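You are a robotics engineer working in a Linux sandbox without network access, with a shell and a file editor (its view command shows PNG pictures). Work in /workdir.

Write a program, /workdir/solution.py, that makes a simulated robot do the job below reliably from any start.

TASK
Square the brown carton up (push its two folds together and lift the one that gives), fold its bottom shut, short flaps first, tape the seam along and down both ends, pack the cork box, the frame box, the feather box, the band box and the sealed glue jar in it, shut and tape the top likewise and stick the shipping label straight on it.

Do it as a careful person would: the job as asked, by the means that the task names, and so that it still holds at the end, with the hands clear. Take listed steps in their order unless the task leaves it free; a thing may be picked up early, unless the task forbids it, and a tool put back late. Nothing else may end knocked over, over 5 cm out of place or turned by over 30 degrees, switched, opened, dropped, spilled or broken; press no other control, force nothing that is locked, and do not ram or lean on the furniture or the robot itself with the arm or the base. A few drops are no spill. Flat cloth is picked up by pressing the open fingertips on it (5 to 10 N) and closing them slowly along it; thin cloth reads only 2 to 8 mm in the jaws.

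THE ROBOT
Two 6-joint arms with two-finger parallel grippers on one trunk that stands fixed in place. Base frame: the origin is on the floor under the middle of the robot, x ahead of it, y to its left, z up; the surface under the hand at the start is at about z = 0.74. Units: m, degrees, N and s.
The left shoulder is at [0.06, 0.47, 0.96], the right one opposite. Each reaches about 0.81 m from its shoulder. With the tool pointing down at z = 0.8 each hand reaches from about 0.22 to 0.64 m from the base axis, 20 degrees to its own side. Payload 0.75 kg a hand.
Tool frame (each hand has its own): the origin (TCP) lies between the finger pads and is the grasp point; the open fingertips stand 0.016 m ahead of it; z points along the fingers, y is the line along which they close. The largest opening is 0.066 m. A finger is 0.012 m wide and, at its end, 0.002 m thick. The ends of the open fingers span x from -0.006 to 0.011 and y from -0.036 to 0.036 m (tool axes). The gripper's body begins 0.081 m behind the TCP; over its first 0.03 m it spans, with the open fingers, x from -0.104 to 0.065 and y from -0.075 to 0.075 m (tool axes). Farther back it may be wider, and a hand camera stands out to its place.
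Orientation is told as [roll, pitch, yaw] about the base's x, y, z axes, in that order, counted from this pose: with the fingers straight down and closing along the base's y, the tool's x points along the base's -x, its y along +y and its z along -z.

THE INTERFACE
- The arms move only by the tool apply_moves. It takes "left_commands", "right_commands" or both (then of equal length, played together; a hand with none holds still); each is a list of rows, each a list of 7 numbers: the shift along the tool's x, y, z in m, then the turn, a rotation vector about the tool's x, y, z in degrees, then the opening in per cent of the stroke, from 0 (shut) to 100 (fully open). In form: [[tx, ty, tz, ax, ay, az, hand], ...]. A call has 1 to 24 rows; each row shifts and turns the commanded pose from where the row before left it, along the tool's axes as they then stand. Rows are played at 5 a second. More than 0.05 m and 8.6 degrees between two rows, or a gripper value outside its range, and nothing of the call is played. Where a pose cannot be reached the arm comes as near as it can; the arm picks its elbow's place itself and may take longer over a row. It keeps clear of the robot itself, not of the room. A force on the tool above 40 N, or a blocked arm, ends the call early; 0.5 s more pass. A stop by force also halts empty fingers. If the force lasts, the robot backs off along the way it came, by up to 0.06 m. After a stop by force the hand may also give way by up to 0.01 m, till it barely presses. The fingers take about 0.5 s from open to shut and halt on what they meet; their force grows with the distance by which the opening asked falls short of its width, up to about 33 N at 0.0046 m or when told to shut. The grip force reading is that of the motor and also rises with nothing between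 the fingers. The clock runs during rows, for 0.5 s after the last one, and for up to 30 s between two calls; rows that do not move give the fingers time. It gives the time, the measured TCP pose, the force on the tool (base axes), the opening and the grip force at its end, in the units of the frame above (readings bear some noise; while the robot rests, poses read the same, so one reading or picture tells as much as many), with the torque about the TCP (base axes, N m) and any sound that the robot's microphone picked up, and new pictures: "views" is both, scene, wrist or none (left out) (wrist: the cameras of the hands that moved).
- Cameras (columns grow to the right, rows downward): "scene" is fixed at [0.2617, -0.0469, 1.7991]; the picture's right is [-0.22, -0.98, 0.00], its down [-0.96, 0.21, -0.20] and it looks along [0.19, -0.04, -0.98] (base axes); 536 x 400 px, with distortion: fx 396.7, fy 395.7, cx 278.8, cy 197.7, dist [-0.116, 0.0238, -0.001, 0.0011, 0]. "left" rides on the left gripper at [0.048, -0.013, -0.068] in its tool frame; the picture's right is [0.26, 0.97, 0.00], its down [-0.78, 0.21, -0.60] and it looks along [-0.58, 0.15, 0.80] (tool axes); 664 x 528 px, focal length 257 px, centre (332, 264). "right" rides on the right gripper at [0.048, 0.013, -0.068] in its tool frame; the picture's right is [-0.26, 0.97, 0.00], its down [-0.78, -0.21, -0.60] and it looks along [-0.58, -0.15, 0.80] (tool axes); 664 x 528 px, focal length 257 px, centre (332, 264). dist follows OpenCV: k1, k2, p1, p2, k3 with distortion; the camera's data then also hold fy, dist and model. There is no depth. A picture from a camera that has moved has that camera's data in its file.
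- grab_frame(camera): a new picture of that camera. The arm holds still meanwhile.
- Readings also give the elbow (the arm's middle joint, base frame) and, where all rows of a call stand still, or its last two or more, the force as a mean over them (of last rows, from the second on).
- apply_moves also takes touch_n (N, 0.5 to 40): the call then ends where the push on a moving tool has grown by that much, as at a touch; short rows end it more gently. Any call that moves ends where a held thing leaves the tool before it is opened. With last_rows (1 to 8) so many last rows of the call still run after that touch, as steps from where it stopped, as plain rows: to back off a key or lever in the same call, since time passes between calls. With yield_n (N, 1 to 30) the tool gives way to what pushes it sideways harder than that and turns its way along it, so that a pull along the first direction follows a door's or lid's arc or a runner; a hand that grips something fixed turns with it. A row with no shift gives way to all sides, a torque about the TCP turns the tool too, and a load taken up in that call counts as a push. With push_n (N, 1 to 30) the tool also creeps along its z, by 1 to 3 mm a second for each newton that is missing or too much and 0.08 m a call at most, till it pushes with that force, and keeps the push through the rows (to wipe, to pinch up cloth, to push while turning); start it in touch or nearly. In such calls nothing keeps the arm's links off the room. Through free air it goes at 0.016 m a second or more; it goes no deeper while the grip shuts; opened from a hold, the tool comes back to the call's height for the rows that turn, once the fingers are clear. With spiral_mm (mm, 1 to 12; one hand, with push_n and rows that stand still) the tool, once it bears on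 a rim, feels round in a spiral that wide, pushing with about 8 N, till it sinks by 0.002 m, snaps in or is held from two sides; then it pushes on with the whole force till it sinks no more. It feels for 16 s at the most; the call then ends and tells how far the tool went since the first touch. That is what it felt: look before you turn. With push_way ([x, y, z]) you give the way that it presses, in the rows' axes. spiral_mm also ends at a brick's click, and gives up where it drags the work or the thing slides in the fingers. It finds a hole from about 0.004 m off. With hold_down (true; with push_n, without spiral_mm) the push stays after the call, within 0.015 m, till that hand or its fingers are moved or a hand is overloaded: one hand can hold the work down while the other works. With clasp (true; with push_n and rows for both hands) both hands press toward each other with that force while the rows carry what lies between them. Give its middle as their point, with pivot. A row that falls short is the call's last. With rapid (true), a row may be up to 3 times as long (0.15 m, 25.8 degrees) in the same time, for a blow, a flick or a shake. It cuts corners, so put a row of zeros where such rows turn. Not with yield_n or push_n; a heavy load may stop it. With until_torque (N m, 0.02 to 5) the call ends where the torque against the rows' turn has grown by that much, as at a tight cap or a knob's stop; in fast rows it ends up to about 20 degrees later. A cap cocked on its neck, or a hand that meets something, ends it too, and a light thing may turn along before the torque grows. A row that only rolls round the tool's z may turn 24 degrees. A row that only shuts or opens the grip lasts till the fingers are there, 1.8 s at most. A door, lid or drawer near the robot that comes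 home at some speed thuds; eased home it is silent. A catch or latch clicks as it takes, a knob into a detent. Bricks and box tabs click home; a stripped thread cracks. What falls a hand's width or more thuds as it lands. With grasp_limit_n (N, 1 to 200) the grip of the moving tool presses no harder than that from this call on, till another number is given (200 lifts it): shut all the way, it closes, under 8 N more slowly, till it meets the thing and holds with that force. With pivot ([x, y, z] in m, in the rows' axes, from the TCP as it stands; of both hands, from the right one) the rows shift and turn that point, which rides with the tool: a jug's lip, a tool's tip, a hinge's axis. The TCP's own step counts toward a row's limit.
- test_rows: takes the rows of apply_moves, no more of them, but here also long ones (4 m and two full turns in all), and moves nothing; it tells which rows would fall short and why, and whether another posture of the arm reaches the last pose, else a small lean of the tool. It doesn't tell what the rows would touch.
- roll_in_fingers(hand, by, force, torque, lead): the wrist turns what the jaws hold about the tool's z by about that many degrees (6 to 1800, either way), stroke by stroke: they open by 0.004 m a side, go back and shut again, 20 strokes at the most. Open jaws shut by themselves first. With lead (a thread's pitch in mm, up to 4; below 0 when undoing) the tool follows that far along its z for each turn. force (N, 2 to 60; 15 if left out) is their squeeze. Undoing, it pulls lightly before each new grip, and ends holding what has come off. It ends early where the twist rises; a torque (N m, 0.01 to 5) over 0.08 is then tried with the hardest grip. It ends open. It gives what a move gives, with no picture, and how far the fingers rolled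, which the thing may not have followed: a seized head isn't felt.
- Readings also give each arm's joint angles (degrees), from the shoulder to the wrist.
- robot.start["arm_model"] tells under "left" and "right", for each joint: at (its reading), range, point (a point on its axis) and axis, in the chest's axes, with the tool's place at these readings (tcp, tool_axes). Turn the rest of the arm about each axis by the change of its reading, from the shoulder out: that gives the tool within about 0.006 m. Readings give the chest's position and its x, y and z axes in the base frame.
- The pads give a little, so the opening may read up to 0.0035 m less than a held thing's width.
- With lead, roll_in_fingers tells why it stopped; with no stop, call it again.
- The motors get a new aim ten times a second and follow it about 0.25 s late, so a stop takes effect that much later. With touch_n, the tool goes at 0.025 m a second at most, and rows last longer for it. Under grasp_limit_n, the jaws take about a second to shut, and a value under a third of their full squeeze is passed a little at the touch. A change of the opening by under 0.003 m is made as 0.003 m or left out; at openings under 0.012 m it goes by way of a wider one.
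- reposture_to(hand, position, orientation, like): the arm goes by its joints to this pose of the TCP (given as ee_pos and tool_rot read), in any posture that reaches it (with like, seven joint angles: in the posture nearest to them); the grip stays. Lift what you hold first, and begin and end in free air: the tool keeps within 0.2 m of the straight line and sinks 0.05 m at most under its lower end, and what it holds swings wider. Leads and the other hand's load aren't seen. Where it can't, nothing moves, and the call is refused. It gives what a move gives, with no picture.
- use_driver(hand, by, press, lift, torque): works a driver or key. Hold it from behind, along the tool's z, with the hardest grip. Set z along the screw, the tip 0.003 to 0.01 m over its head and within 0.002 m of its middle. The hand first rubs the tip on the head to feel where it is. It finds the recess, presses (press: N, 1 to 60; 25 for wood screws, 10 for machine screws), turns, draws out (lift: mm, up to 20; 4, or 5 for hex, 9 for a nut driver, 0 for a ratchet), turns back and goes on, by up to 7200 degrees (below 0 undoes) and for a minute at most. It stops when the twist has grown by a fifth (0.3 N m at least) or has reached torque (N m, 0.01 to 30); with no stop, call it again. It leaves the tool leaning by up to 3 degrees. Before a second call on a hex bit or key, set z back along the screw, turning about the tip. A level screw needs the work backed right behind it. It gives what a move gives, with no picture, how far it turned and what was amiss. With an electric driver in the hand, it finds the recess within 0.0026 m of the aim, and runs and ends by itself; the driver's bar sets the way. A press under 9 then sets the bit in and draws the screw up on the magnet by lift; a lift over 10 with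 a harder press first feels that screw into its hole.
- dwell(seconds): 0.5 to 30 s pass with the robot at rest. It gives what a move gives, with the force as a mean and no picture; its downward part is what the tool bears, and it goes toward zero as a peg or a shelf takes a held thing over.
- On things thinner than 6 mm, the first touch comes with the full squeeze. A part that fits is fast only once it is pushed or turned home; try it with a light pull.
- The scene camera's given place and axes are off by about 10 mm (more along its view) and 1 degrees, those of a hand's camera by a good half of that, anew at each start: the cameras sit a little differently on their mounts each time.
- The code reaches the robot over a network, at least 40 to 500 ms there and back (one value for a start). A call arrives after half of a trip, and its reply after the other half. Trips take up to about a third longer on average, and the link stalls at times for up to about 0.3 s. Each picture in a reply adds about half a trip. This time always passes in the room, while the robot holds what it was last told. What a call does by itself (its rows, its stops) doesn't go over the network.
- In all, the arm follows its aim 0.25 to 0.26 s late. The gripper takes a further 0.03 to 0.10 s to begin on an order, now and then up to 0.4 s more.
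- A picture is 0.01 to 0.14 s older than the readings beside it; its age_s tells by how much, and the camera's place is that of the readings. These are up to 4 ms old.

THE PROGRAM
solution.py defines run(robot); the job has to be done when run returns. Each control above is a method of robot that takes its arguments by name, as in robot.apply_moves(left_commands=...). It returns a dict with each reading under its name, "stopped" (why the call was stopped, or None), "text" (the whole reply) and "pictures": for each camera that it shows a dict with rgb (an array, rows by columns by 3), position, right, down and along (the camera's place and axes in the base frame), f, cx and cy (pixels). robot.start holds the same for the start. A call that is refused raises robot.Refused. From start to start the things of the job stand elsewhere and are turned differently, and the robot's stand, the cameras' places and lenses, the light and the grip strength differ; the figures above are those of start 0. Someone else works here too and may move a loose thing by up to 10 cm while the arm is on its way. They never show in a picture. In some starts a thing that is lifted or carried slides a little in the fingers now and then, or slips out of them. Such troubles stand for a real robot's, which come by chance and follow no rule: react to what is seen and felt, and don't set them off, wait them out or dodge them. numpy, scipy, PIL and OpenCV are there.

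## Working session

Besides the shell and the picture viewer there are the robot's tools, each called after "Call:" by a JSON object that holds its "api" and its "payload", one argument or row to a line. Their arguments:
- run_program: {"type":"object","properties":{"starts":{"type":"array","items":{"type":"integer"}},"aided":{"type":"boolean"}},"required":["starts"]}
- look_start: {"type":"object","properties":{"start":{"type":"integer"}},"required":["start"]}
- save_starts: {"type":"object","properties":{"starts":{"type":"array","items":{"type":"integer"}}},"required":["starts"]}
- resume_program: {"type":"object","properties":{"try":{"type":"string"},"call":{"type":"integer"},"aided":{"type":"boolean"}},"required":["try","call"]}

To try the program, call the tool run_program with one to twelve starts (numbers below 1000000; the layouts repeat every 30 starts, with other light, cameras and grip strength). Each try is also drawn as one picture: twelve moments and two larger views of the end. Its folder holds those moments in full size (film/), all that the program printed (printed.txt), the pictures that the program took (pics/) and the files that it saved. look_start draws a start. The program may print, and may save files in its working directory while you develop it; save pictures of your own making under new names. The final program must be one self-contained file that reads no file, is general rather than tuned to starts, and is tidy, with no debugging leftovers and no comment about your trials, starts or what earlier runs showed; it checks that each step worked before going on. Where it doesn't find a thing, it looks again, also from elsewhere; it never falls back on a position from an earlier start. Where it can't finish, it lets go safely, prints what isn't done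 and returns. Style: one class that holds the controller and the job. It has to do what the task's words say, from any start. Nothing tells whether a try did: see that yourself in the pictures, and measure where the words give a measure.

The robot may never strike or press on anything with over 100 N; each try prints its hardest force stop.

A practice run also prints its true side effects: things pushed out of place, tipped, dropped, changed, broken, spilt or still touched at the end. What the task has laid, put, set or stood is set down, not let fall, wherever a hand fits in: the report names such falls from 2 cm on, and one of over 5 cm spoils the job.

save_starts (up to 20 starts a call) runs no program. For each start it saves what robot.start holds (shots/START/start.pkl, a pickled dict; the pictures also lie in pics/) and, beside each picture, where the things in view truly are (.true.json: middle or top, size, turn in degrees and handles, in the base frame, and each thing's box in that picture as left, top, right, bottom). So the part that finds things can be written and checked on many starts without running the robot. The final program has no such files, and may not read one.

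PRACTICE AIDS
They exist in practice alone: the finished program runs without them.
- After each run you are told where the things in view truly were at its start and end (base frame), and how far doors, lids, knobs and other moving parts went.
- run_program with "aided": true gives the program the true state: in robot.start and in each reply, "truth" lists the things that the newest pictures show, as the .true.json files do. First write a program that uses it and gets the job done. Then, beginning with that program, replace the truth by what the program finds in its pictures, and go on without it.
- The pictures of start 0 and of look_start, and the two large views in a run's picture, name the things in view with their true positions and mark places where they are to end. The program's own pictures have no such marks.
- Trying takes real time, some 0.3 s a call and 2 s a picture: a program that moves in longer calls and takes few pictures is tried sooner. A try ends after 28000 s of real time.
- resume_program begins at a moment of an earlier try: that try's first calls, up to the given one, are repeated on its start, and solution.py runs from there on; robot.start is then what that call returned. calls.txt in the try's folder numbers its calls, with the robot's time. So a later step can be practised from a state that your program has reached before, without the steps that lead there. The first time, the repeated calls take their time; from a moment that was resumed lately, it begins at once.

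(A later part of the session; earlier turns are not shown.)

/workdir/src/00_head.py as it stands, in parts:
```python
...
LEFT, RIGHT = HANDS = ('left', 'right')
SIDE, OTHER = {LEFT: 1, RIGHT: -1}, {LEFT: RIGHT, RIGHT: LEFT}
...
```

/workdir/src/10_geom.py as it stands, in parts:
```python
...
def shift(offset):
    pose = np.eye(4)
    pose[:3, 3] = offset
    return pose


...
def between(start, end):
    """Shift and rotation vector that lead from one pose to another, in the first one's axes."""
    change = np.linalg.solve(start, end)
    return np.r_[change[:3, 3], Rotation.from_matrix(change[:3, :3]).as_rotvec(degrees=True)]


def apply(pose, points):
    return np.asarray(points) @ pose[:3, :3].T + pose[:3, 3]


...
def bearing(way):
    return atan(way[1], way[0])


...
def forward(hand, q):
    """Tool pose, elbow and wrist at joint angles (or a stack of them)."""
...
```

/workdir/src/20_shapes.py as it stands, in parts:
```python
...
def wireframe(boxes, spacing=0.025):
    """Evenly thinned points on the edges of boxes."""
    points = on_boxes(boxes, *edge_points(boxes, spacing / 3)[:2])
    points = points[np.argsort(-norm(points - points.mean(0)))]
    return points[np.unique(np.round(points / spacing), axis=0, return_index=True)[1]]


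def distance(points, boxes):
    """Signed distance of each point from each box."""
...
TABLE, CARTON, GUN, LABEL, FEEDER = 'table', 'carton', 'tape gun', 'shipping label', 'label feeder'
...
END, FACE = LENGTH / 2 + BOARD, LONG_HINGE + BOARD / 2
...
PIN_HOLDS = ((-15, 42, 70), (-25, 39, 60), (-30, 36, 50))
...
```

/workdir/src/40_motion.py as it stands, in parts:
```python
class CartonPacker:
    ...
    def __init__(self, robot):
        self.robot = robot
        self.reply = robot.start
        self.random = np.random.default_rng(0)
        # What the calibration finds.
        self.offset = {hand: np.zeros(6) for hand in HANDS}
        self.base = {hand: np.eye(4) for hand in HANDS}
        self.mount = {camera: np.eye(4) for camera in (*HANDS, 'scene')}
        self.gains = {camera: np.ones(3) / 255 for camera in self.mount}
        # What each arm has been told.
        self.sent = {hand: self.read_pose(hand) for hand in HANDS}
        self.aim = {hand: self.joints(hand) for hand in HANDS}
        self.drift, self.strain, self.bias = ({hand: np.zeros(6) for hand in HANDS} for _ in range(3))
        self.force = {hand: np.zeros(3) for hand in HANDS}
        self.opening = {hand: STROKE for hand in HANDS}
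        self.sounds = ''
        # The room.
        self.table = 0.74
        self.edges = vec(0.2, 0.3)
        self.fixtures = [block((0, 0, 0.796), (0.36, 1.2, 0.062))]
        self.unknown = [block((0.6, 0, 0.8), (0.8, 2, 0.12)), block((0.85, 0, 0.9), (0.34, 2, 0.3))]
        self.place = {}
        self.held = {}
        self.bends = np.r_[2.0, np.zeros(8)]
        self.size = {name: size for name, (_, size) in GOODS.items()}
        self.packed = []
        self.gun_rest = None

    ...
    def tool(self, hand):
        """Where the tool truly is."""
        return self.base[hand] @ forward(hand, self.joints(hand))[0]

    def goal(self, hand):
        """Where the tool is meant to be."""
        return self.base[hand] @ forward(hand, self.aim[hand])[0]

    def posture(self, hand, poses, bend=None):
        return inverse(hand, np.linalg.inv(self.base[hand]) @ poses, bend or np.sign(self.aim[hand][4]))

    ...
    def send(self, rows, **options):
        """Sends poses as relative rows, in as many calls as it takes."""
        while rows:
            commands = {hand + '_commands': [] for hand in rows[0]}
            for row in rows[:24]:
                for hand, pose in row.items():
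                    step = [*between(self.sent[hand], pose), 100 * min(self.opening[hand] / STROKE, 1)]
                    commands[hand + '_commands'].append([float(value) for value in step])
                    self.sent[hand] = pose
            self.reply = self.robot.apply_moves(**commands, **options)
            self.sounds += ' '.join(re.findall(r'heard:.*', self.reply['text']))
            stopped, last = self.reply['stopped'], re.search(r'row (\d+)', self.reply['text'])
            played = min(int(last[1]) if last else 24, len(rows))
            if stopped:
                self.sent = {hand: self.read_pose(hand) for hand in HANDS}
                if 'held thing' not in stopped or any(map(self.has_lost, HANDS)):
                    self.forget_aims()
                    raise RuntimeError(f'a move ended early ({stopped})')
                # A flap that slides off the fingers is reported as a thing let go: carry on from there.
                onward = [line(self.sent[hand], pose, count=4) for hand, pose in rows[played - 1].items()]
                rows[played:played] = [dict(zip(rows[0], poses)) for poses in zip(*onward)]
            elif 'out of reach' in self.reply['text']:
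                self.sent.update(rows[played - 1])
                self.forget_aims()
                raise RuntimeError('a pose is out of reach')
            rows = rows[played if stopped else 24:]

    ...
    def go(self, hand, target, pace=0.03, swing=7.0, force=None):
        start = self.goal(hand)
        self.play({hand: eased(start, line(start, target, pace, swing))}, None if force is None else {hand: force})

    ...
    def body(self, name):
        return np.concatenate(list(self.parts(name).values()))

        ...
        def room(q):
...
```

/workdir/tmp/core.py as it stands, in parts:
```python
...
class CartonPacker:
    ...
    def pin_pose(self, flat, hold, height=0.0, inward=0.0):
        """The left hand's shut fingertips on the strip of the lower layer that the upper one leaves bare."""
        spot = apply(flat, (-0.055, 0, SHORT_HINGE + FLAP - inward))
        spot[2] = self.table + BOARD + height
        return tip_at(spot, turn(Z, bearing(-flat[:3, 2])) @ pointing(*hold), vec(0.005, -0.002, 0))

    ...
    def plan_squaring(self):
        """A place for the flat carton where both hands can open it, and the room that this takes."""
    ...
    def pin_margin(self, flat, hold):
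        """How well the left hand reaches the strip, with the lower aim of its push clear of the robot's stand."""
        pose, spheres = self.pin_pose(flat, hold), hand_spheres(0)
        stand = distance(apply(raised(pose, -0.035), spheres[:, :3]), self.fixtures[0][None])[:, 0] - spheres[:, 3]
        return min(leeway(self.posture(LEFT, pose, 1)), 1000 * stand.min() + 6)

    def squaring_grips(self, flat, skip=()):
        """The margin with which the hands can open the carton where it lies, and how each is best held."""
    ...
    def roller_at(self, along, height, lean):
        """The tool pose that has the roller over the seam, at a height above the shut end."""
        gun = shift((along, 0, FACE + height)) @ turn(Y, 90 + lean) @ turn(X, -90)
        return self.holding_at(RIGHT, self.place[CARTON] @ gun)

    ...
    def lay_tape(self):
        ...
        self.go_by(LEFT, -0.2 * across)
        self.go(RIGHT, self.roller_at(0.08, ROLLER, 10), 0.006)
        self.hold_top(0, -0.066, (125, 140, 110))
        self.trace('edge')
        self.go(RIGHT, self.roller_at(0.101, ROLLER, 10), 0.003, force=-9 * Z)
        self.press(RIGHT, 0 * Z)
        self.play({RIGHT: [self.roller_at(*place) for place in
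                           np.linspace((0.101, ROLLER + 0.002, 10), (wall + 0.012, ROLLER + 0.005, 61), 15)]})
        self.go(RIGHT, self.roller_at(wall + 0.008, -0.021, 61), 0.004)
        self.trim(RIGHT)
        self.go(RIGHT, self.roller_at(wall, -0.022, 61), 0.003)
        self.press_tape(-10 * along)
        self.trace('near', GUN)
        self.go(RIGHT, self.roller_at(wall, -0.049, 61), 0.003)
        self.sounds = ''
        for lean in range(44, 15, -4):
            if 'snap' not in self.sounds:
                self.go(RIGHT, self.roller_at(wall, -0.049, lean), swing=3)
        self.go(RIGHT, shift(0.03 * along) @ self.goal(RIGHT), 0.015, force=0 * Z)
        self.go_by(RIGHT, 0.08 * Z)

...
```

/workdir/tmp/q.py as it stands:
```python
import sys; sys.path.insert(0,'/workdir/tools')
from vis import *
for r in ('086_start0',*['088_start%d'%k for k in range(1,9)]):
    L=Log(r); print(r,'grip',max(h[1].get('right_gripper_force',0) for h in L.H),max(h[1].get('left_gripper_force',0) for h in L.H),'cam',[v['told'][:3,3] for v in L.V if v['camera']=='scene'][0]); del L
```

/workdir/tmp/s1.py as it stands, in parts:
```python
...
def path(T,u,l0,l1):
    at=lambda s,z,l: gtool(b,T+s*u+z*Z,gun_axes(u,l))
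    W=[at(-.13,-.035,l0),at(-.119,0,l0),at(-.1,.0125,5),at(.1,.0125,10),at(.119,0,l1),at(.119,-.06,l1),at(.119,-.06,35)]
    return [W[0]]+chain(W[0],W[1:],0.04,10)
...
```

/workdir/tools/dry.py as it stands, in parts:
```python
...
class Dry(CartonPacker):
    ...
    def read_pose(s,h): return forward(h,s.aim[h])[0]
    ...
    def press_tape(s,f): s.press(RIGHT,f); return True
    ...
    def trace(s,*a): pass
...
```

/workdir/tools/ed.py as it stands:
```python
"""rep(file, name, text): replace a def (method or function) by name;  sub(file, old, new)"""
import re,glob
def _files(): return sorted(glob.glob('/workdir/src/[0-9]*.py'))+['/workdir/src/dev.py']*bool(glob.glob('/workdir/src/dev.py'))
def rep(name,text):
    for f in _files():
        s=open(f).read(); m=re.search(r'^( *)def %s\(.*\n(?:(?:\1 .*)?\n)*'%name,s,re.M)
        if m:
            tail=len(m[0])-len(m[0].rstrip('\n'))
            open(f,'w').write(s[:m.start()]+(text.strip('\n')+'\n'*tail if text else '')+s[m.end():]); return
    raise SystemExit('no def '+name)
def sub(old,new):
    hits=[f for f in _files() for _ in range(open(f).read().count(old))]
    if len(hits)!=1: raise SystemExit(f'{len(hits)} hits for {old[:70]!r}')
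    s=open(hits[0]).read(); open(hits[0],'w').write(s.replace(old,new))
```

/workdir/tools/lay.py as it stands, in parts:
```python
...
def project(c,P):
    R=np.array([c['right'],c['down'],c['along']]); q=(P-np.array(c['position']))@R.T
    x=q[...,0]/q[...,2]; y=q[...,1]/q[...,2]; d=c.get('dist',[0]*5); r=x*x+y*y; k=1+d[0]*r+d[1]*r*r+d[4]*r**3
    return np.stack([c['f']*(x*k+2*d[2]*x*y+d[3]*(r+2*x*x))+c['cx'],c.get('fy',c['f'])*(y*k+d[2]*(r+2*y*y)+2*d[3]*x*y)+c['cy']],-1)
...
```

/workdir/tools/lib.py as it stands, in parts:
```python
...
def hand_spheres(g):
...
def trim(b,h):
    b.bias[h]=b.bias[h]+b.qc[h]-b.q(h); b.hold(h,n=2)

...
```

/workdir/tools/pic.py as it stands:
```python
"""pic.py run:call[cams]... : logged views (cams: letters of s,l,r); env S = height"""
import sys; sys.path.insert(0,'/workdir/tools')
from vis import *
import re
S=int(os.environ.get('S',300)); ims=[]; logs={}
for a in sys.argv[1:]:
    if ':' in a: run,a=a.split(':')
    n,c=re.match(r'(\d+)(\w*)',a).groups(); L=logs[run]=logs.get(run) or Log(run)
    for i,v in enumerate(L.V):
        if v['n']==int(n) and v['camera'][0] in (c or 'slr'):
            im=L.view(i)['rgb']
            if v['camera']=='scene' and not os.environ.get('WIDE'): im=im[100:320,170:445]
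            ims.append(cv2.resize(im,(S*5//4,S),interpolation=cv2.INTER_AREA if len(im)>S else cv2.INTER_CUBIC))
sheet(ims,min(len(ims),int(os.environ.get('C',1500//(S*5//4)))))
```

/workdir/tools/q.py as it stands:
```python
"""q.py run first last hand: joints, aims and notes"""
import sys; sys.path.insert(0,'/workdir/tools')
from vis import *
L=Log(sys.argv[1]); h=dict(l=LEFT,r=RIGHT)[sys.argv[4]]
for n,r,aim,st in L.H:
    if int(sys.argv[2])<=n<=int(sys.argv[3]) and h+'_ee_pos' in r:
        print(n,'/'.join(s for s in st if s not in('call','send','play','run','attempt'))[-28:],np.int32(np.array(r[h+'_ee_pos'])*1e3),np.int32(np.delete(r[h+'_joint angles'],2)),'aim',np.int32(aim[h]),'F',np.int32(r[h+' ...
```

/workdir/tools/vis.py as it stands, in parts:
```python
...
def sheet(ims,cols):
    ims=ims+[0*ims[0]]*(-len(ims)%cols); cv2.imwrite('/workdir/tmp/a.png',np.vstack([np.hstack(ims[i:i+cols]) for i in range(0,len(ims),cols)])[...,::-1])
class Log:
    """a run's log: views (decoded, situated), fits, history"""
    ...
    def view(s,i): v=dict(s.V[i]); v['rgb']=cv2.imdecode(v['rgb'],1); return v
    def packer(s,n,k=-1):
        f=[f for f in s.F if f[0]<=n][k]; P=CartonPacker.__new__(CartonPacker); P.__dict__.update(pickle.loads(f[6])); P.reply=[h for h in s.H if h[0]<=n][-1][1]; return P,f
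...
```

```bash
cd /workdir && python3 - <<'EOF'
import sys; sys.path.insert(0,'tools')
from vis import *
L=Log('094_start7')
ims=[]
for i,v in enumerate(L.V):
    if v['n']==734 and v['camera']!='scene':
        P,f=L.packer(734); v=L.view(i); C=f[5][1]
        px=project(v,apply(C,(SIDE[v['camera']]*END,0,FACE-.02))[None])[0]; k=4.5
        ims.append(cv2.warpAffine(v['rgb'],np.array([[k,0,300-k*px[0]],[0,k,250-k*px[1]]]),(600,500),flags=cv2.INTER_CUBIC))
sheet([np.uint8(255*(i/255)**.7) for i in ims],2)
for n,r,aim,st in L.H:
    if 709<n<724: print(n,st[-5:-2],re.findall('heard.*',r['text']))
EOF
```

```text
710 ['press_tape', 'press', 'play'] ['heard: rip']
711 ['lay_tape', 'go', 'play'] ['heard: rip']
712 ['lay_tape', 'go', 'play'] ['heard: snap, rip, snap, rip']
713 ['lay_tape', 'go', 'play'] []
714 ['go_by', 'go', 'play'] []
715 ['withdraw', 'press', 'play'] []
716 ['stand_back', 'withdraw', 'play'] []
717 ['move', 'travel', 'play'] []
718 ['move', 'travel', 'play'] []
719 ['move', 'travel', 'play'] ['heard: snap']
720 ['move', 'travel', 'play'] []
721 ['move', 'travel', 'play'] []
722 ['move', 'travel', 'play'] []
723 ['look', 'look', 'play'] []
```

View /workdir/tmp/a.png

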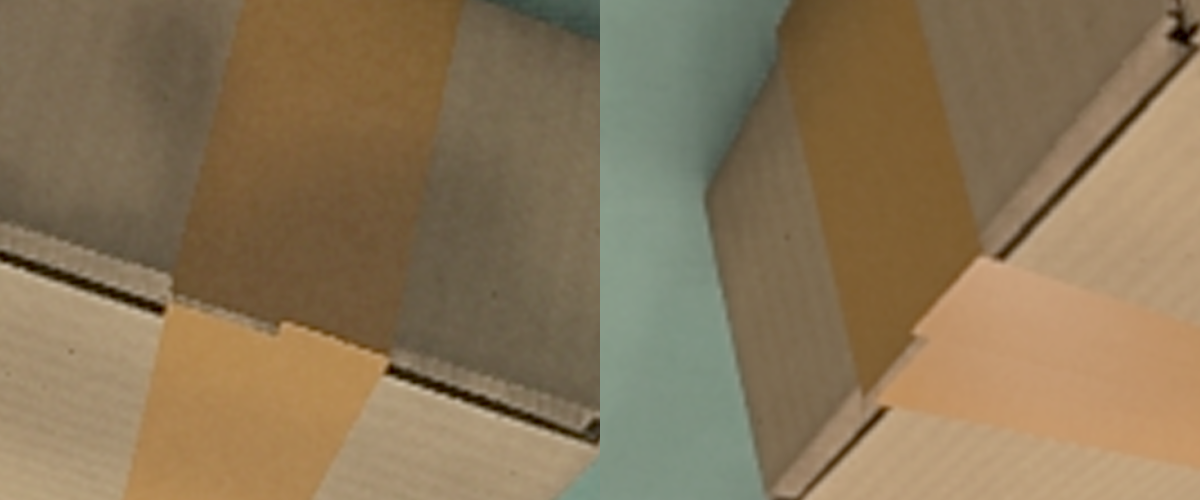

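```bash
cd /workdir && python3 - <<'EOF'
import sys; sys.path.insert(0,'tools')
from ed import *
sub('''        self.go(RIGHT, self.roller_at(wall + 0.008, -0.021, 61), 0.004)
        self.trim(RIGHT)
        self.go(RIGHT, self.roller_at(wall, -0.022, 61), 0.003)
        self.press_tape(-10 * along)
        self.trace('near', GUN)
        self.go(RIGHT, self.roller_at(wall, -0.049, 61), 0.003)
        self.sounds = ''
        for lean in range(44, 15, -4):
            if 'snap' not in self.sounds:
                self.go(RIGHT, self.roller_at(wall, -0.049, lean), swing=3)
        self.go(RIGHT, shift(0.03 * along) @ self.goal(RIGHT), 0.015, force=0 * Z)
''','''        for height in (-0.016, -0.024):  # Any higher, the roller catches on the wall's edge.
            self.go(RIGHT, self.roller_at(wall + 0.008, height + 0.001, 61), 0.004, force=0 * Z)
            self.trim(RIGHT)
            self.go(RIGHT, self.roller_at(wall, height, 61), 0.003)
            self.press_tape(-10 * along)
            self.trace('near', GUN)
            self.go(RIGHT, self.roller_at(wall, -0.049, 61), 0.003)
            if self.tool(RIGHT)[2, 3] - self.goal(RIGHT)[2, 3] < 0.01:
                break
        for lean in range(37, 15, -5):
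            if self.sounds[-1:] != ['snap']:
                self.go(RIGHT, self.roller_at(wall, -0.049, lean), swing=3)
        self.go(RIGHT, shift(0.03 * along) @ self.goal(RIGHT), 0.015, force=0 * Z)
''')
sub('''        self.sounds = ''
        for gain''','''        self.sounds = []
        for gain''')
sub("""        self.sounds = ''
        # The room.""","""        self.sounds = []
        # The room.""")
sub("""self.sounds += ' '.join(re.findall(r'heard:.*', self.reply['text']))""","""self.sounds += re.findall(r'\\b(?:rip|snap)\\b', self.reply['text'])""")
EOF
cut -c1-190 runs/091_start1/printed.txt | head -40; cut -c1-190 runs/091_start6/printed.txt | sed -n 3,42p
```

```text
STEP 0 find the things call 0 13:07:06 cpu 0 pics 0
  sh 2,-2,3 edges [0.255 0.31 ] car at 399,-192,750/-66 nz0 err -0,-1,-1/-0.1 sq 2(2)  shi yaw 19(19.1) off 1,1,0 tilt0 [0.814, 0.816] tap err 1,0,-0/-1 cor err -0,-0,0/-0 fra err 0,-0,-0/-1
STEP 1 open the carton call 58 13:11:53 cpu 56 pics 27
  59 see carto sh0.92 x1 d2 ?
  64 see cork  sh0.89 x1 d1 err 0,0,0/-1
  67 see cork  sh0.89 x1 d0 err 0,0,0/-1
  73 grip 0.86 [-1.  0. -3.  0.  0.  1.] err -0,0,-2/-1 tilt2 l e1,5,-11 F-6,7,1
  79 see cork  sh0.90 x1 d3 err -0,-0,0/-0
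  84 see frame sh0.80 x1 d1 err 0,0,-0/-0
  87 see frame sh0.87 x1 d1 err 0,0,-0/-1
  94 grip 0.87 [ 1.  0. -1. -0.  0. -0.] err 1,1,-2/-0 tilt2 l e3,4,-7 F5,-5,-3
  100 see frame sh0.86 x1 d1 err -0,-0,-0/0
  104 see carto sh0.92 x1 d1 at 399,-192,750/-66 nz-0 err -0,-2,-1/-0.5 sq 2(2) 
  113 see carto sh0.90 x1 d3 at 396,-188,750/-92 nz-0 err -0,-2,-1/-0.8 sq 2(2) 
  117 see carto sh0.91 x1 d0 at 396,-188,750/-92 nz-0 err -0,-2,-1/-0.8 sq 2(2) 
  126 see carto sh0.89 x1 d17 at 391,-189,750/-111 nz-0 err -0,-2,-1/-1.1 sq 2(2) 
  130 see carto sh0.85 x1 d1 at 391,-189,750/-111 nz-0 err -1,-1,-1/-0.9 sq 2(2) 
  138 see carto sh0.86 x1 d17 at 390,-192,750/-113 nz-0 err -1,-1,-1/-1.0 sq 2(2) 
  142 see carto sh0.86 x1 d1 at 390,-192,750/-113 nz-0 err -1,-1,-1/-0.8 sq 2(2) 
  150 see carto sh0.85 x1 d16 at 389,-190,750/-114 nz0 err -1,-1,-1/-1.2 sq 2(2) 
  154 see carto sh0.87 x1 d0 at 389,-190,750/-114 nz0 err -1,-1,-1/-1.0 sq 2(2) 
  162 see carto sh0.88 x1 d16 at 388,-190,750/-115 nz-0 err -1,-1,-1/-0.9 sq 2(2) 
  166 see carto sh0.87 x1 d0 at 388,-190,750/-115 nz-0 err -1,-1,-1/-0.9 sq 2(2) 
  NOTE 171 stopped in row 3 (right hand): the force on the tool passed its limit at 40 N (the readings are from after the stop); the commanded pose is now the measured one
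Mishap: a move ended early (stopped in row 3 (right hand): the force on the tool passed its limit at 40 N (the readings are from after the stop); the commanded pose is now the measured one).
  171 MISHAP open_carton:1356 slide_flat:1333 play:609 send:628 at 388,-190,750/-115 nz0 err -1,-1,-1/-1.0 sq 2(2)  r e0,0,0 F2,1,8
  177 see carto sh0.95 x1 d2 ?
  179 see carto sh0.93 x1 d0 ?
  183 see carto sh0.91 x1 d1 at 388,-190,750/-115 nz-0 err -1,-2,-2/-0.7 sq 2(0) 
  NOTE 188 stopped in row 3 (right hand): the force on the tool passed its limit at 40 N (the readings are from after the stop); the commanded pose is now the measured one
Mishap: a move ended early (stopped in row 3 (right hand): the force on the tool passed its limit at 40 N (the readings are from after the stop); the commanded pose is now the measured one).
  188 MISHAP open_carton:1356 slide_flat:1333 play:609 send:628 at 388,-190,750/-115 nz-0 err -1,-2,-2/-0.7 sq 2(0)  r e0,0,0 F4,2,3
  194 see carto sh0.92 x1 d2 ?
  196 see carto sh0.93 x1 d0 ?
  200 see carto sh0.91 x1 d0 at 387,-191,750/-115 nz-0 err -1,-2,-1/-0.5 sq 2(-0) 
  208 see carto sh0.92 x1 d15 at 385,-185,750/-118 nz0 err -1,-2,-1/-0.5 sq 2(-0) 
  212 see carto sh0.90 x1 d0 at 385,-185,750/-118 nz0 err -1,-2,-1/-0.5 sq 2(-0) 
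  NOTE 217 stopped in row 3 (right hand): the force on the tool passed its limit at 40 N (the readings are from after the stop); the commanded pose is now the measured one
Mishap: a move ended early (stopped in row 3 (right hand): the force on the tool passed its limit at 40 N (the readings are from after the stop); the commanded pose is now the measured one).
  217 MISHAP open_carton:1356 slide_flat:1333 play:609 send:628 at 385,-185,750/-118 nz0 err -1,-2,-1/-0.5 sq 2(-0)  r e0,0,0 F0,-1,7
STEP 1 open the carton call 58 13:12:23 cpu 74 pics 27
  59 see carto sh0.96 x1 d2 at 386,-325,745/-77 nz-0 err 5,-0,-1/0.5 sq 2(2) 
  65 see cork  sh0.89 x1 d0 err -0,-2,0/1
  68 see cork  sh0.89 x1 d0 err -1,-2,0/1
  76 grip 0.86 [ 1. -0.  4. -0.  0.  0.] err 9,-1,-1/0 tilt1
  82 see cork  sh0.90 x1 d2 err 8,-2,0/1
  86 see frame sh0.88 x1 d1 err 0,0,-0/1
  89 see frame sh0.90 x1 d0 err 0,0,-0/1
  96 grip 0.82 [1. 0. 1. 0. 0. 0.] err 7,1,-2/0 tilt1 r e-0,2,-7 F10,-0,-3
  102 see frame sh0.86 x1 d1 err 7,1,-0/1
  107 see band  sh0.81 x1 d3 err 1,2,0/1
  110 see band  sh0.87 x1 d1 err 2,2,0/1
  118 grip 0.76 [ 1. -0.  2. -0. -0.  0.] err 8,-2,-0/1 tilt1
  124 see band  sh0.71 x1 d3 err 7,-3,0/1
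  129 see glue  sh0.83 x1 d2 err 1,-3,-0/0
  132 see glue  sh0.91 x1 d0 err 1,-3,-0/0
  138 grip 0.70 [ 1.  1.  2.  0. -1. -0.] err -0,1,-2/0 tilt1 l e1,-0,-0 F-4,6,-0
  144 see glue  sh0.85 x1 d1 err -2,1,-0/0
  148 see carto sh0.95 x1 d1 at 386,-325,745/-78 nz0 err 5,-0,-1/0.7 sq 2(2) 
  157 see carto sh0.91 x1 d6 at 397,-298,745/-93 nz-0 err 5,-0,-1/0.7 sq 2(2) 
  161 see carto sh0.91 x1 d0 at 397,-298,745/-93 nz-0 err 5,-0,-1/0.7 sq 2(2) 
  170 see carto sh0.93 x1 d5 at 410,-267,745/-114 nz-0 err 4,-0,-1/0.5 sq 2(2) 
  176 see carto sh0.85 x1 d0 at 410,-267,745/-114 nz-0 err 4,-0,-0/0.4 sq 2(2) 
  NOTE 177 left hand out of reach, approached as far as the arm can: row 1 (row 1: the arm would meet the robot's body; short by 0.006 m and 0.0 degrees)
Mishap: a pose is out of reach.
  177 MISHAP open_carton:1358 lift_fold:1374 touch:1341 go:654 play:609 send:635 at 410,-267,745/-114 nz-0 err 4,-0,-0/0.4 sq 2(2)  l e0,0,0 F-0,4,5 r e0,0,0 F1,-2,5
  183 see carto sh0.94 x1 d2 at 410,-267,745/-114 nz-0 err 5,0,-3/0.2 sq 2(3) 
  185 see carto sh0.94 x1 d0 at 410,-267,745/-114 nz-0 err 5,0,-3/0.3 sq 2(3) 
  191 see carto sh0.84 x1 d2 at 410,-267,745/-114 nz0 err 3,1,-2/0.9 sq 2(3) 
  NOTE 192 left hand out of reach, approached as far as the arm can: row 1 (row 1: the arm would meet the robot's body; short by 0.014 m and 0.0 degrees)
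Mishap: a pose is out of reach.
  192 MISHAP open_carton:1358 lift_fold:1374 touch:1341 go:654 play:609 send:635 at 410,-267,745/-114 nz0 err 3,1,-2/0.9 sq 2(3)  l e0,0,0 F-2,7,4 r e0,0,0 F0,-2,4
  198 see carto sh0.94 x1 d2 at 411,-267,747/-114 nz0 err 5,0,-5/0.5 sq 2(3) 
  200 see carto sh0.94 x1 d0 at 411,-267,747/-114 nz0 err 5,0,-5/0.5 sq 2(3) 
  206 see carto sh0.84 x1 d2 at 410,-267,745/-114 nz0 err 4,1,-3/0.9 sq 2(3) 
  NOTE 207 left hand out of reach, approached as far as the arm can: row 1 (row 1: the arm would meet the robot's body; short by 0.006 m and 0.0 degrees)
Mishap: a pose is out of reach.
  207 MISHAP open_carton:1358 lift_fold:1374 touch:1341 go:654 play:609 send:635 at 410,-267,745/-114 nz0 err 4,1,-3/0.9 sq 2(3)  l e0,0,0 F-1,2,3 r e0,0,0 F1,-0,5
  213 see carto sh0.95 x1 d2 at 411,-267,747/-114 nz0 err 5,0,-5/0.5 sq 2(3) 
  215 see carto sh0.95 x1 d0 at 411,-267,747/-114 nz0 err 5,-0,-5/0.5 sq 2(3) 
```

```bash
cd /workdir && python3 tools/q.py 091_start6 172 178 l | cut -c1-260; python3 tools/q.py 091_start6 172 178 r | cut -c1-260; python3 tools/q.py 091_start1 95 130 r | cut -c1-200; S=420 python3 tools/pic.py 091_start1:1s 091_start6:1s 2>&1 | tail -1
```

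```text
173 carton/lift_fold/move/travel [ 304  605 1043] [-28 -16 110  -1  84 -29] aim [-28 -17 109   0  87 -28] F [6 3 1]
174 carton/lift_fold/move/travel [578 216 957] [ 35  25  85 -46  41   9] aim [ 73  51  70 -72  16  33] F [-7  3  0]
175 carton/lift_fold/move/travel [ 285 -176  820] [ 74  52  70 -74  14  32] aim [ 73  51  70 -72  16  33] F [-2  6  2]
176 lift_fold/see/see/look/look [ 284 -176  820] [ 74  52  70 -74  14  32] aim [ 73  51  70 -72  16  33] F [-2  7  4]
177 en_carton/lift_fold/touch/go [ 284 -175  812] [ 74  53  70 -78  14  36] aim [ 73  56  70 -87  15  48] F [0 4 4] (row 1: the arm would meet the robot's body; short by 0.006 m and 0.0 degrees)
178 /clear_hand/park/move/travel [555 421 997] [ 16  13  92 -33  55  -1] aim [-28 -17 109   0  87 -28] F [ 7 -1  0]
173 carton/lift_fold/move/travel [ 267 -395  849] [-20   1 153  59  55 -56] aim [-18   1 153  57  52 -57] F [ 1 -1  3]
174 carton/lift_fold/move/travel [ 267 -394  849] [-20   1 153  59  55 -56] aim [-18   1 153  57  52 -57] F [ 1 -2  2]
175 carton/lift_fold/move/travel [ 267 -394  849] [-20   1 153  59  55 -56] aim [-18   1 153  57  52 -57] F [ 2 -1  2]
176 lift_fold/see/see/look/look [ 267 -394  849] [-20   1 153  59  55 -56] aim [-18   1 153  57  52 -57] F [ 1 -2  3]
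177 en_carton/lift_fold/touch/go [ 267 -394  849] [-20   1 153  59  55 -56] aim [-18   1 153  57  52 -57] F [ 0 -2  4] (row 1: the arm would meet the robot's body; short by 0.006 m and 0.0 degrees)
178 /clear_hand/park/move/travel [ 267 -394  849] [-20   1 153  59  55 -56] aim [-18   2 152  57  53 -57] F [ 0 -1  2]
95 _room/<genexpr>/ferry/put/go [ 302 -599 1044] [-29 -15 109   2  86 -30] aim [-28 -15 109   0  87 -28] F [ 1 -1  3]
96 oom/<genexpr>/ferry/put/trim [ 302 -599 1044] [-29 -15 109   2  86 -30] aim [-28 -15 109   0  87 -28] F [1 0 3]
97 _room/<genexpr>/ferry/put/go [ 302 -599 1044] [-29 -15 109   2  86 -30] aim [-28 -15 109   0  87 -28] F [1 0 3]
98 nexpr>/ferry/put/let_go/grip [ 302 -599 1044] [-29 -15 109   2  86 -30] aim [-28 -15 109   0  87 -28] F [1 0 3]
99 <genexpr>/ferry/put/go_by/go [ 302 -599 1044] [-29 -15 109   2  86 -30] aim [-28 -15 109   0  87 -28] F [ 1 -1  2]
100 put/see/see/look/look [ 302 -599 1044] [-29 -15 109   2  86 -30] aim [-28 -15 109   0  87 -28] F [ 1 -1  3]
101 n/make_room/park/move/travel [ 302 -599 1044] [-29 -15 109   2  86 -30] aim [-28 -15 109   0  87 -28] F [1 0 4]
103 arton/slide_flat/move/travel [ 395 -178  815] [ 39  27  99   3  48 -14] aim [ 40  27 100   1  48 -14] F [-4 -4  1]
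104 slide_flat/see/see/look/look [ 395 -177  815] [ 39  27  99   3  48 -14] aim [ 40  27 100   1  48 -14] F [-3 -2  1]
105 n_carton/slide_flat/touch/go [ 395 -179  782] [ 39  31 100   3  43 -14] aim [ 40  31 101   1  44 -14] F [0 0 3]
106 carton/slide_flat/touch/trim [ 394 -182  783] [ 39  31 101   4  43 -15] aim [ 40  31 101   1  44 -14] F [ 5  5 -2]
107 n_carton/slide_flat/touch/go [ 395 -182  770] [ 39  32 101   4  41 -15] aim [ 40  33 101   1  41 -14] F [1 1 4]
108 open_carton/slide_flat/press [ 396 -182  770] [ 39  32 101   4  41 -15] aim [ 40  33 101   1  41 -14] F [ 0  0 16]
109 dule>/open_carton/slide_flat [ 390 -182  769] [ 40  32 102   1  41   6] aim [41 34 99 -2 43 27] F [6 8 5]
110 dule>/open_carton/slide_flat [ 401 -183  769] [40 33 99  0 42 26] aim [41 34 99 -2 43 27] F [ 6 -5 17]
111 open_carton/slide_flat/press [ 400 -182  769] [40 33 99  0 42 27] aim [41 34 99 -2 43 27] F [ 0  0 -1]
112 n_carton/slide_flat/go_by/go [ 397 -182  825] [40 26 99  0 51 26] aim [41 27 97 -2 51 27] F [ 0  0 -4]
113 slide_flat/see/see/look/look [ 397 -182  825] [40 26 98  0 51 26] aim [41 27 97 -2 51 27] F [-2  0 -4]
114 n/make_room/park/move/travel [ 303 -598 1041] [-30 -15 109   3  86 -30] aim [-28 -15 109   0  87 -28] F [ 5 -1  0]
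116 arton/slide_flat/move/travel [ 398 -178  816] [40 28 98  0 49 13] aim [40 27 99  0 49 14] F [-5 -4  1]
117 slide_flat/see/see/look/look [ 398 -178  816] [40 28 98  0 49 13] aim [40 27 99  0 49 14] F [-5 -4  1]
118 n_carton/slide_flat/touch/go [ 397 -176  783] [ 40  31 100   0  43  14] aim [ 41  31 100  -1  44  14] F [2 1 3]
119 carton/slide_flat/touch/trim [ 395 -179  782] [ 40  31 100   1  44  13] aim [ 41  31 100  -1  44  14] F [ 3  3 -1]
120 n_carton/slide_flat/touch/go [ 397 -179  770] [ 40  33 100   1  41  13] aim [ 41  33 100  -1  42  14] F [1 1 4]
121 open_carton/slide_flat/press [ 397 -179  770] [ 40  33 100   1  41  13] aim [ 41  33 100  -1  42  14] F [-3 -1 15]
122 dule>/open_carton/slide_flat [ 393 -179  769] [ 41  33 100   0  42  35] aim [41 35 97 -4 45 56] F [6 9 6]
123 dule>/open_carton/slide_flat [ 400 -183  769] [40 34 97 -1 46 54] aim [41 35 97 -4 45 56] F [ -4 -11  20]
124 open_carton/slide_flat/press [ 403 -179  771] [40 34 97 -1 45 55] aim [41 35 97 -4 45 56] F [-3 -1 -2]
125 n_carton/slide_flat/go_by/go [ 400 -179  825] [40 28 96  0 54 54] aim [41 28 95 -3 53 55] F [-1  0 -4]
126 slide_flat/see/see/look/look [ 400 -179  825] [40 28 96  0 54 54] aim [41 28 95 -3 53 55] F [-2 -1 -4]
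127 n/make_room/park/move/travel [ 303 -599 1041] [-30 -15 109   2  86 -30] aim [-28 -15 109   0  87 -28] F [ 6 -2  1]
129 arton/slide_flat/move/travel [ 399 -180  816] [40 28 98 -1 49 34] aim [41 27 99 -2 50 34] F [-2 -2  2]
130 slide_flat/see/see/look/look [ 399 -179  816] [40 28 98 -1 49 34] aim [41 27 99 -2 50 34] F [-2 -1  2]
IndexError: list index out of range
```

```bash
cd /workdir && cat tools/top.py | head -30; cat tmp/sq.py; python3 - <<'EOF'
import sys; sys.path.insert(0,'/workdir/tools')
from vis import *
ims=[]
for run,ns in (('091_start1',(59,166)),('091_start6',(59,176))):
    L=Log(run)
    for i,v in enumerate(L.V):
        if v['n'] in ns and v['camera']=='scene': ims.append(cv2.resize(L.view(i)['rgb'][40:340,90:490],(720,540),interpolation=cv2.INTER_CUBIC))
sheet(ims,2)
EOF
```

```text
"""top.py layout_step ... : top view of cached dry states"""
import sys; sys.path.insert(0,'/workdir/tools')
from vis import *
def draw(P,extra=(),label=''):
    im=np.full((330,540,3),255,np.uint8); px=lambda p:np.int32(np.c_[(0.45-p[:,1])*450,(0.85-p[:,0])*450])
    for b in [*P.obstacles()]: cv2.polylines(im,[cv2.convexHull(px(apply(b,CORNERS)))],True,(0,0,0))
    for b in extra: cv2.polylines(im,[cv2.convexHull(px(apply(b,CORNERS)))],True,(255,0,0))
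    for n in GOODS:
        if n not in P.packed: cv2.putText(im,n[:2],tuple(px(P.place[n][None,:3,3])[0]-(7,-4)),0,.4,(0,0,255))
    cv2.polylines(im,[px(np.array([[P.edges[0],-.8],P.edges,[.85,P.edges[1]]]))],False,(0,160,0)); cv2.putText(im,label,(5,20),0,.6,(0,0,0))
    for x in np.arange(.2,.8,.1):
        for y in np.arange(-.7,.45,.1): cv2.circle(im,tuple(px(np.array([[x,y]]))[0]),2 if abs(y)<.01 else 1,(200,120,0),-1)
    return im
if __name__=='__main__':
    ims=[]
    for a in sys.argv[1:]:
        P=CartonPacker.__new__(CartonPacker); P.__dict__.update(pickle.load(open(f'/workdir/tmp/dry/{a}.pkl','rb'))); ims.append(draw(P,label=a))
    sheet(ims,min(3,len(ims)))
import sys; sys.argv=['',1,1]; sys.path.insert(0,'/workdir/tools')
from dry import *
def f(k):
    P=Dry(k); here=P.place[CARTON]
    try: flat,room=P.plan_squaring()
    except Exception as e: return f'{k} {e}'
    pts={n:wireframe(P.place[n]@P.body(n),.012) for n in (GUN,FEEDER)}
    return f"{k}: {here[0,3]:.2f},{here[1,3]:.2f}/{bearing(here[:3,0]):.0f}>{flat[0,3]:.2f},{flat[1,3]:.2f}/{bearing(flat[:3,0]):.0f} e{1e3*(apply(flat,(0,0,LONG_HINGE+FLAP))[0]-P.edges[0]+.01):.0f} g{1e3*distance(pts[GUN],room[:5]).min():.0f} f{1e3*distance(pts[FEEDER],room[:5]).min():.0f} m{P.squaring_grips(flat,list(GOODS))[0]:.0f}"
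import multiprocessing as mp
print(*mp.Pool(2).map(f,range(30)),sep=' | ')
```

View /workdir/tmp/a.png

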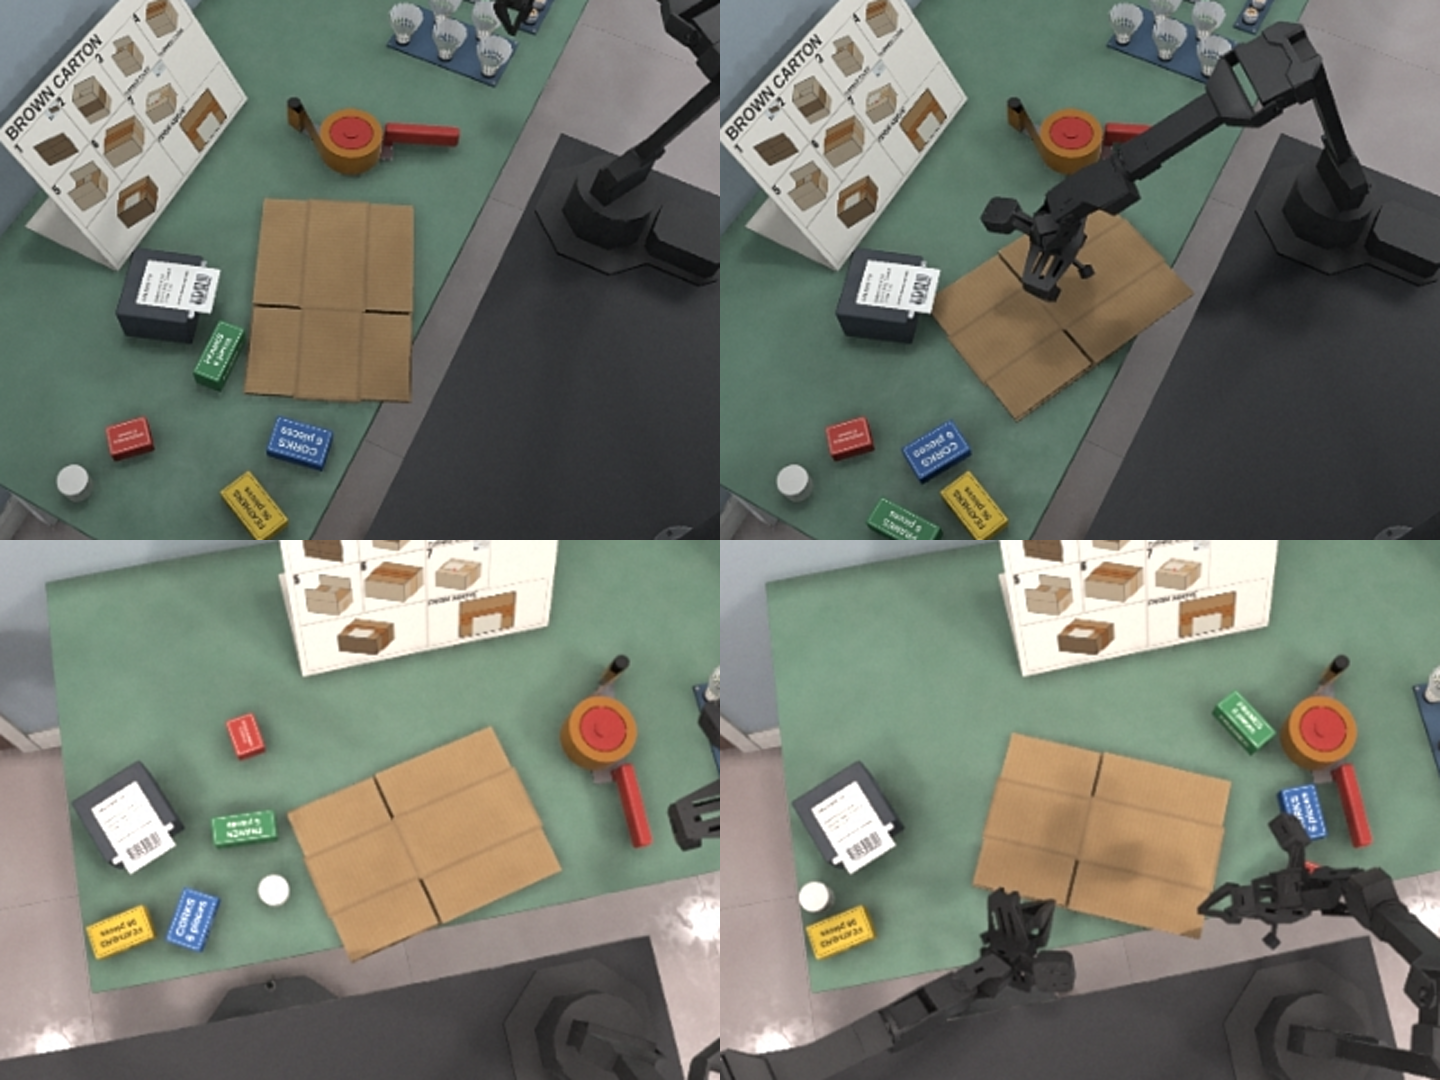

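```bash
cd /workdir && python3 - <<'EOF'
import sys; sys.path.insert(0,'/workdir/tools')
from vis import *
L=Log('091_start1')
P,f=L.packer(166); P.place[CARTON]=f[5][1]
C=P.place[CARTON]
pts=wireframe(C@P.body(CARTON),.003)
print('gap',distance(pts,P.place[FEEDER]@P.body(FEEDER)).min(), P.place[FEEDER][:3,3], bearing(P.place[FEEDER][:3,0]))
flat,room=P.plan_squaring(); print(flat[:3,3],bearing(flat[:3,0]),C[:3,3],P.squaring_grips(C), distance(wireframe(flat@P.body(CARTON),.003),P.place[FEEDER]@P.body(FEEDER)).min())
for n,r,aim,st in L.H:
    for t in r.get('truth',[]):
        if t['name']=='label feeder' and n in (2,59,166,171): print(n,t)
EOF
python3 tools/q.py 091_start1 131 171 r | grep -E "slide_flat |press" | cut -c1-150
```

```text
gap -0.005855235073836625 [ 0.596 -0.063  0.818] 19.068912560959156
[ 0.398 -0.185  0.749] -119.99999999999999 [ 0.387 -0.191  0.749] (np.float64(-1.4265454770768322), (-30, 36, 50), (70, 15, 1)) -0.007918142784948366
166 {'name': 'label feeder', 'centre': [0.619, -0.052, 0.777], 'size': [0.12, 0.118, 0.075], 'yaw': -71.0, 'tilt': 0, 'foot_top_z': [0.74, 0.815]}
171 {'name': 'label feeder', 'centre': [0.619, -0.052, 0.777], 'size': [0.12, 0.118, 0.075], 'yaw': -71.0, 'tilt': 0, 'foot_top_z': [0.74, 0.815]}
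134 open_carton/slide_flat/press [ 394 -180  769] [ 41  33 100   0  42  34] aim [ 41  33 100  -2  42  35] F [ 0  0 18]
135 dule>/open_carton/slide_flat [ 394 -183  769] [40 34 98  0 46 46] aim [41 35 97 -3 44 49] F [-12 -18  29]
136 open_carton/slide_flat/press [ 401 -177  774] [41 34 97 -1 45 48] aim [41 35 97 -3 44 49] F [-3 -2  0]
146 open_carton/slide_flat/press [ 394 -183  769] [ 40  33 101   0  42  37] aim [ 41  33 100  -3  42  37] F [ 2  0 21]
147 dule>/open_carton/slide_flat [ 396 -180  769] [40 34 98  0 45 44] aim [41 35 97 -3 44 47] F [-13 -17  22]
148 open_carton/slide_flat/press [ 404 -176  773] [40 34 97 -1 45 46] aim [41 35 97 -3 44 47] F [-4 -2 -2]
158 open_carton/slide_flat/press [ 393 -180  770] [ 41  33 101   0  42  38] aim [ 41  33 100  -3  42  38] F [ 0  1 23]
159 dule>/open_carton/slide_flat [ 396 -180  769] [41 34 98  0 45 44] aim [41 35 97 -3 44 47] F [ -7 -11  21]
160 open_carton/slide_flat/press [ 403 -177  772] [40 34 97 -1 44 46] aim [41 35 97 -3 44 47] F [-2 -2  0]
170 open_carton/slide_flat/press [ 390 -180  769] [ 41  33 101   0  42  39] aim [ 41  33 100  -3  42  40] F [-3 -1 25]
171 dule>/open_carton/slide_flat [ 392 -179  769] [41 34 98  0 45 41] aim [41 35 97 -3 44 46] F [1 0 7] stopped in row 3
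```

```bash
cd /workdir && cat tools/dry.py | cut -c1-220; python3 - <<'EOF'
import sys; sys.path.insert(0,'/workdir/tools')
from vis import *
L=Log('091_start6')
P,f=L.packer(176); P.place[CARTON]=C=f[5][1]
print(P.offset,between(np.eye(4),P.base[LEFT]))
sp=hand_spheres(0)
def st(pose): d=distance(apply(pose,sp[:,:3]),P.fixtures[0][None])[:,0]-sp[:,3]; return round(1e3*d.min(),1),sp[d.argmin()]
m,pin,hold=P.squaring_grips(C); print(m,pin,hold,[P.pin_margin(C,h) for h in PIN_HOLDS])
print('true',st(P.pin_pose(C,pin)),'read',st(forward(LEFT,P.posture(LEFT,P.pin_pose(C,pin),1)-P.offset[LEFT])[0]))
for n in (176,177,192,207):
    P.reply=[h for h in L.H if h[0]==n][0][1]; print(n,st(P.read_pose(LEFT)),st(P.tool(LEFT)))
EOF
```

```text
"""dry.py first_step last_step [layouts]: kinematic dry run with perfect perception"""
import os; os.environ['OMP_NUM_THREADS']=os.environ['OPENBLAS_NUM_THREADS']='1'
import sys,pickle,traceback,time,copy; sys.path.insert(0,'/workdir/tmp')
import core
from core import *
np.set_printoptions(precision=3,suppress=True,linewidth=200)
VERB=int(os.environ.get('V',0))
class Dry(CartonPacker):
    def __init__(s,k):
        class R: start={}; reposture_to=dwell=lambda *a,**k:{}
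        s.aim={h:inverse(h,shift((0.3,0.6*SIDE[h],1.05))@pointing(0,90),1) for h in HANDS}
        super().__init__(R()); s.__dict__.update(pickle.load(open('/workdir/tmp/layouts.pkl','rb'))[k]); s.unknown=[]; s.out=[]; s.calls=s.pics=0; s.g={}
    def read_pose(s,h): return forward(h,s.aim[h])[0]
    def joints(s,h): return s.aim[h]
    def gap(s,h): return s.g.get(h,.002) if s.opening[h]==0 else s.opening[h]
    def pick(s,h,n,g,w,*a,**k): s.g[h]=w; r=super().pick(h,n,g,w,*a,**k); del s.g[h]; s.pk=getattr(s,'pk','')+(n[:2] if h==LEFT else n[:2].upper()); return r
    def command(s,h,q,f): s.aim[h]=q; return np.eye(4)
    def send(s,rows,**k): s.sent={h:np.eye(4) for h in HANDS}; s.calls+=1+len(rows)//24
    def play(s,paths,*a,**k):
        st=[f for f in traceback.extract_stack() if f.name not in('play','go','go_by','touch','press','grip','trim','go_both')][-1]
        for h,p in paths.items():
            q=s.posture(h,np.array(p)); m=leeway(q).min()
            if m<3: s.note(f'LEE {st.name}:{st.lineno} {h[0]} {m:.0f} {q[leeway(q).argmin()].round()}')
            elif st.name!='travel':
                r=s.gauge(h,None,[n for n in (*GOODS,GUN,LABEL,FEEDER) if n!=FEEDER and distance(s.goal(h)[None,:3,3],s.place[n]@s.body(n)).min()<.075]+s.packed,True)(q[::-3]).min(0); r[-3]+=.004
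                if h in s.held or st.name=="fold_short_flap": r[-15:-2]+=1
                if r.min()<-.002: s.note(f'HIT {st.name}:{st.lineno} {h[0]} {r.min()*1e3:.0f} {r.argmin()-len(r)}')
        super().play(paths,*a,**k)
    def note(s,t):
        if re.match(r'HIT (fold_long_flaps:\d+ r -\d+ -8|(lay|rub)_label:\d+ r -\d -2$)',t) or 'HIT' in t and s.holds(LABEL): return
        if not any(o.split()[:2]==t.split()[:2] for o in s.out): s.out.append(t)
    def look(s,*c): s.pics+=len(c); return []
    def see(s,n,c='abc',*a,**k): s.pics+=len(c); return 0
    def fit(s,n,v,p,*a,**k): return 1,p,s.bends.copy()
    def review(s): s.pics+=1
    def check_grip(s,h,*c): s.pics+=1; return True
    def press_tape(s,f): s.press(RIGHT,f); return True
    def see_fold(s,k,v): return 90
    def reposture(s,h,q): s.aim[h]=q
    def taped_share(s,*a): return 1
    def find(s,*a,**k): return True
    def trace(s,*a): pass
    def best(s,h,o,*a,**k):
        o=list(o)
        if VERB>1 and traceback.extract_stack()[-2].name==os.environ.get('FN'):
            room=s.gauge(h,k.get('opening'),k.get('skip',()),True); R=[]
            for x in o:
                q=s.posture(h,np.array(a[0](*x)),k.get('bend',1)); l=leeway(q); g=room(np.nan_to_num(q)); i,j=np.unravel_index(g.argmin(),g.shape)
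                R.append((-min(l.min(),1e3*g.min())+99*(np.abs(np.diff(q,axis=0,prepend=q[:1])).max()>150),f'{x} lee {l.min():.0f}@{l.argmin()} {q[l.argmin()].round()} room {g.min()*1e3:.0f}@{i} box {j},{j-g.shape[1]}'))
            for r in sorted(R)[:int(os.environ.get('TOP',4))]: print(h,r[1])
        r=super().best(h,o,*a,**k)
        if VERB: s.out.append(str(r).replace(" ",""))
        return r
def one(k):
    P=Dry(k); t=time.time(); f=f'/workdir/tmp/dry/{k}_%d.pkl'
    try:
        if A>1: P.__dict__.update(pickle.load(open(f%A,'rb')))
        for i,(w,step) in list(enumerate(P.steps()))[A:B+1]:
            step(); pickle.dump({a:b for a,b in P.__dict__.items() if a not in('robot','out','pk')},open(f%(i+1),'wb'))
    except Exception as e: P.out.append(f'ERR {e!r} '+' '.join(f'{f.name}:{f.lineno}' for f in traceback.extract_tb(e.__traceback__)[1:]))
    c=P.place[CARTON]; return f'{k} '+(f'{time.time()-t:.0f}s c{P.calls} p{P.pics} ({c[0,3]:.2f},{c[1,3]:.2f},{bearing(c[:3,0]):.0f}) '+getattr(P,'pk','')+' ')*bool(VERB)+' '.join(P.out)
if __name__=='__main__':
    import multiprocessing as mp; os.makedirs('/workdir/tmp/dry',exist_ok=True); A,B=map(int,sys.argv[1:3])
    for l in mp.Pool(2).imap(one,list(map(int,sys.argv[3:])) or range(30)): print(l[:int(os.environ.get('W',260))],end='\n' if len(l)>4 else '')
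{'left': array([-1.478, -0.316,  0.088,  2.016,  2.36 ,  0.1  ]), 'right': array([ 1.564,  0.512, -0.441, -2.162, -2.448, -1.292])} [-0.002  0.     0.002 -0.082  0.262  0.   ]
8.521540627747079 (-30, 36, 50) (50, 15, 1) [np.float64(-5.549314172983337), np.float64(5.563979718030758), np.float64(9.494862628829445)]
true (np.float64(24.3), array([-0.01 , -0.06 , -0.092,  0.016])) read (np.float64(3.5), array([-0.01 , -0.06 , -0.092,  0.016]))
176 (np.float64(3.5), array([-0.01 , -0.06 , -0.092,  0.016])) (np.float64(22.0), array([-0.01 , -0.06 , -0.092,  0.016]))
177 (np.float64(-1.1), array([-0.01 , -0.06 , -0.092,  0.016])) (np.float64(19.2), array([-0.01 , -0.06 , -0.092,  0.016]))
192 (np.float64(1.0), array([-0.01 , -0.06 , -0.092,  0.016])) (np.float64(20.8), array([-0.01 , -0.06 , -0.092,  0.016]))
207 (np.float64(0.6), array([-0.01 , -0.06 , -0.092,  0.016])) (np.float64(20.7), array([-0.01 , -0.06 , -0.092,  0.016]))
```

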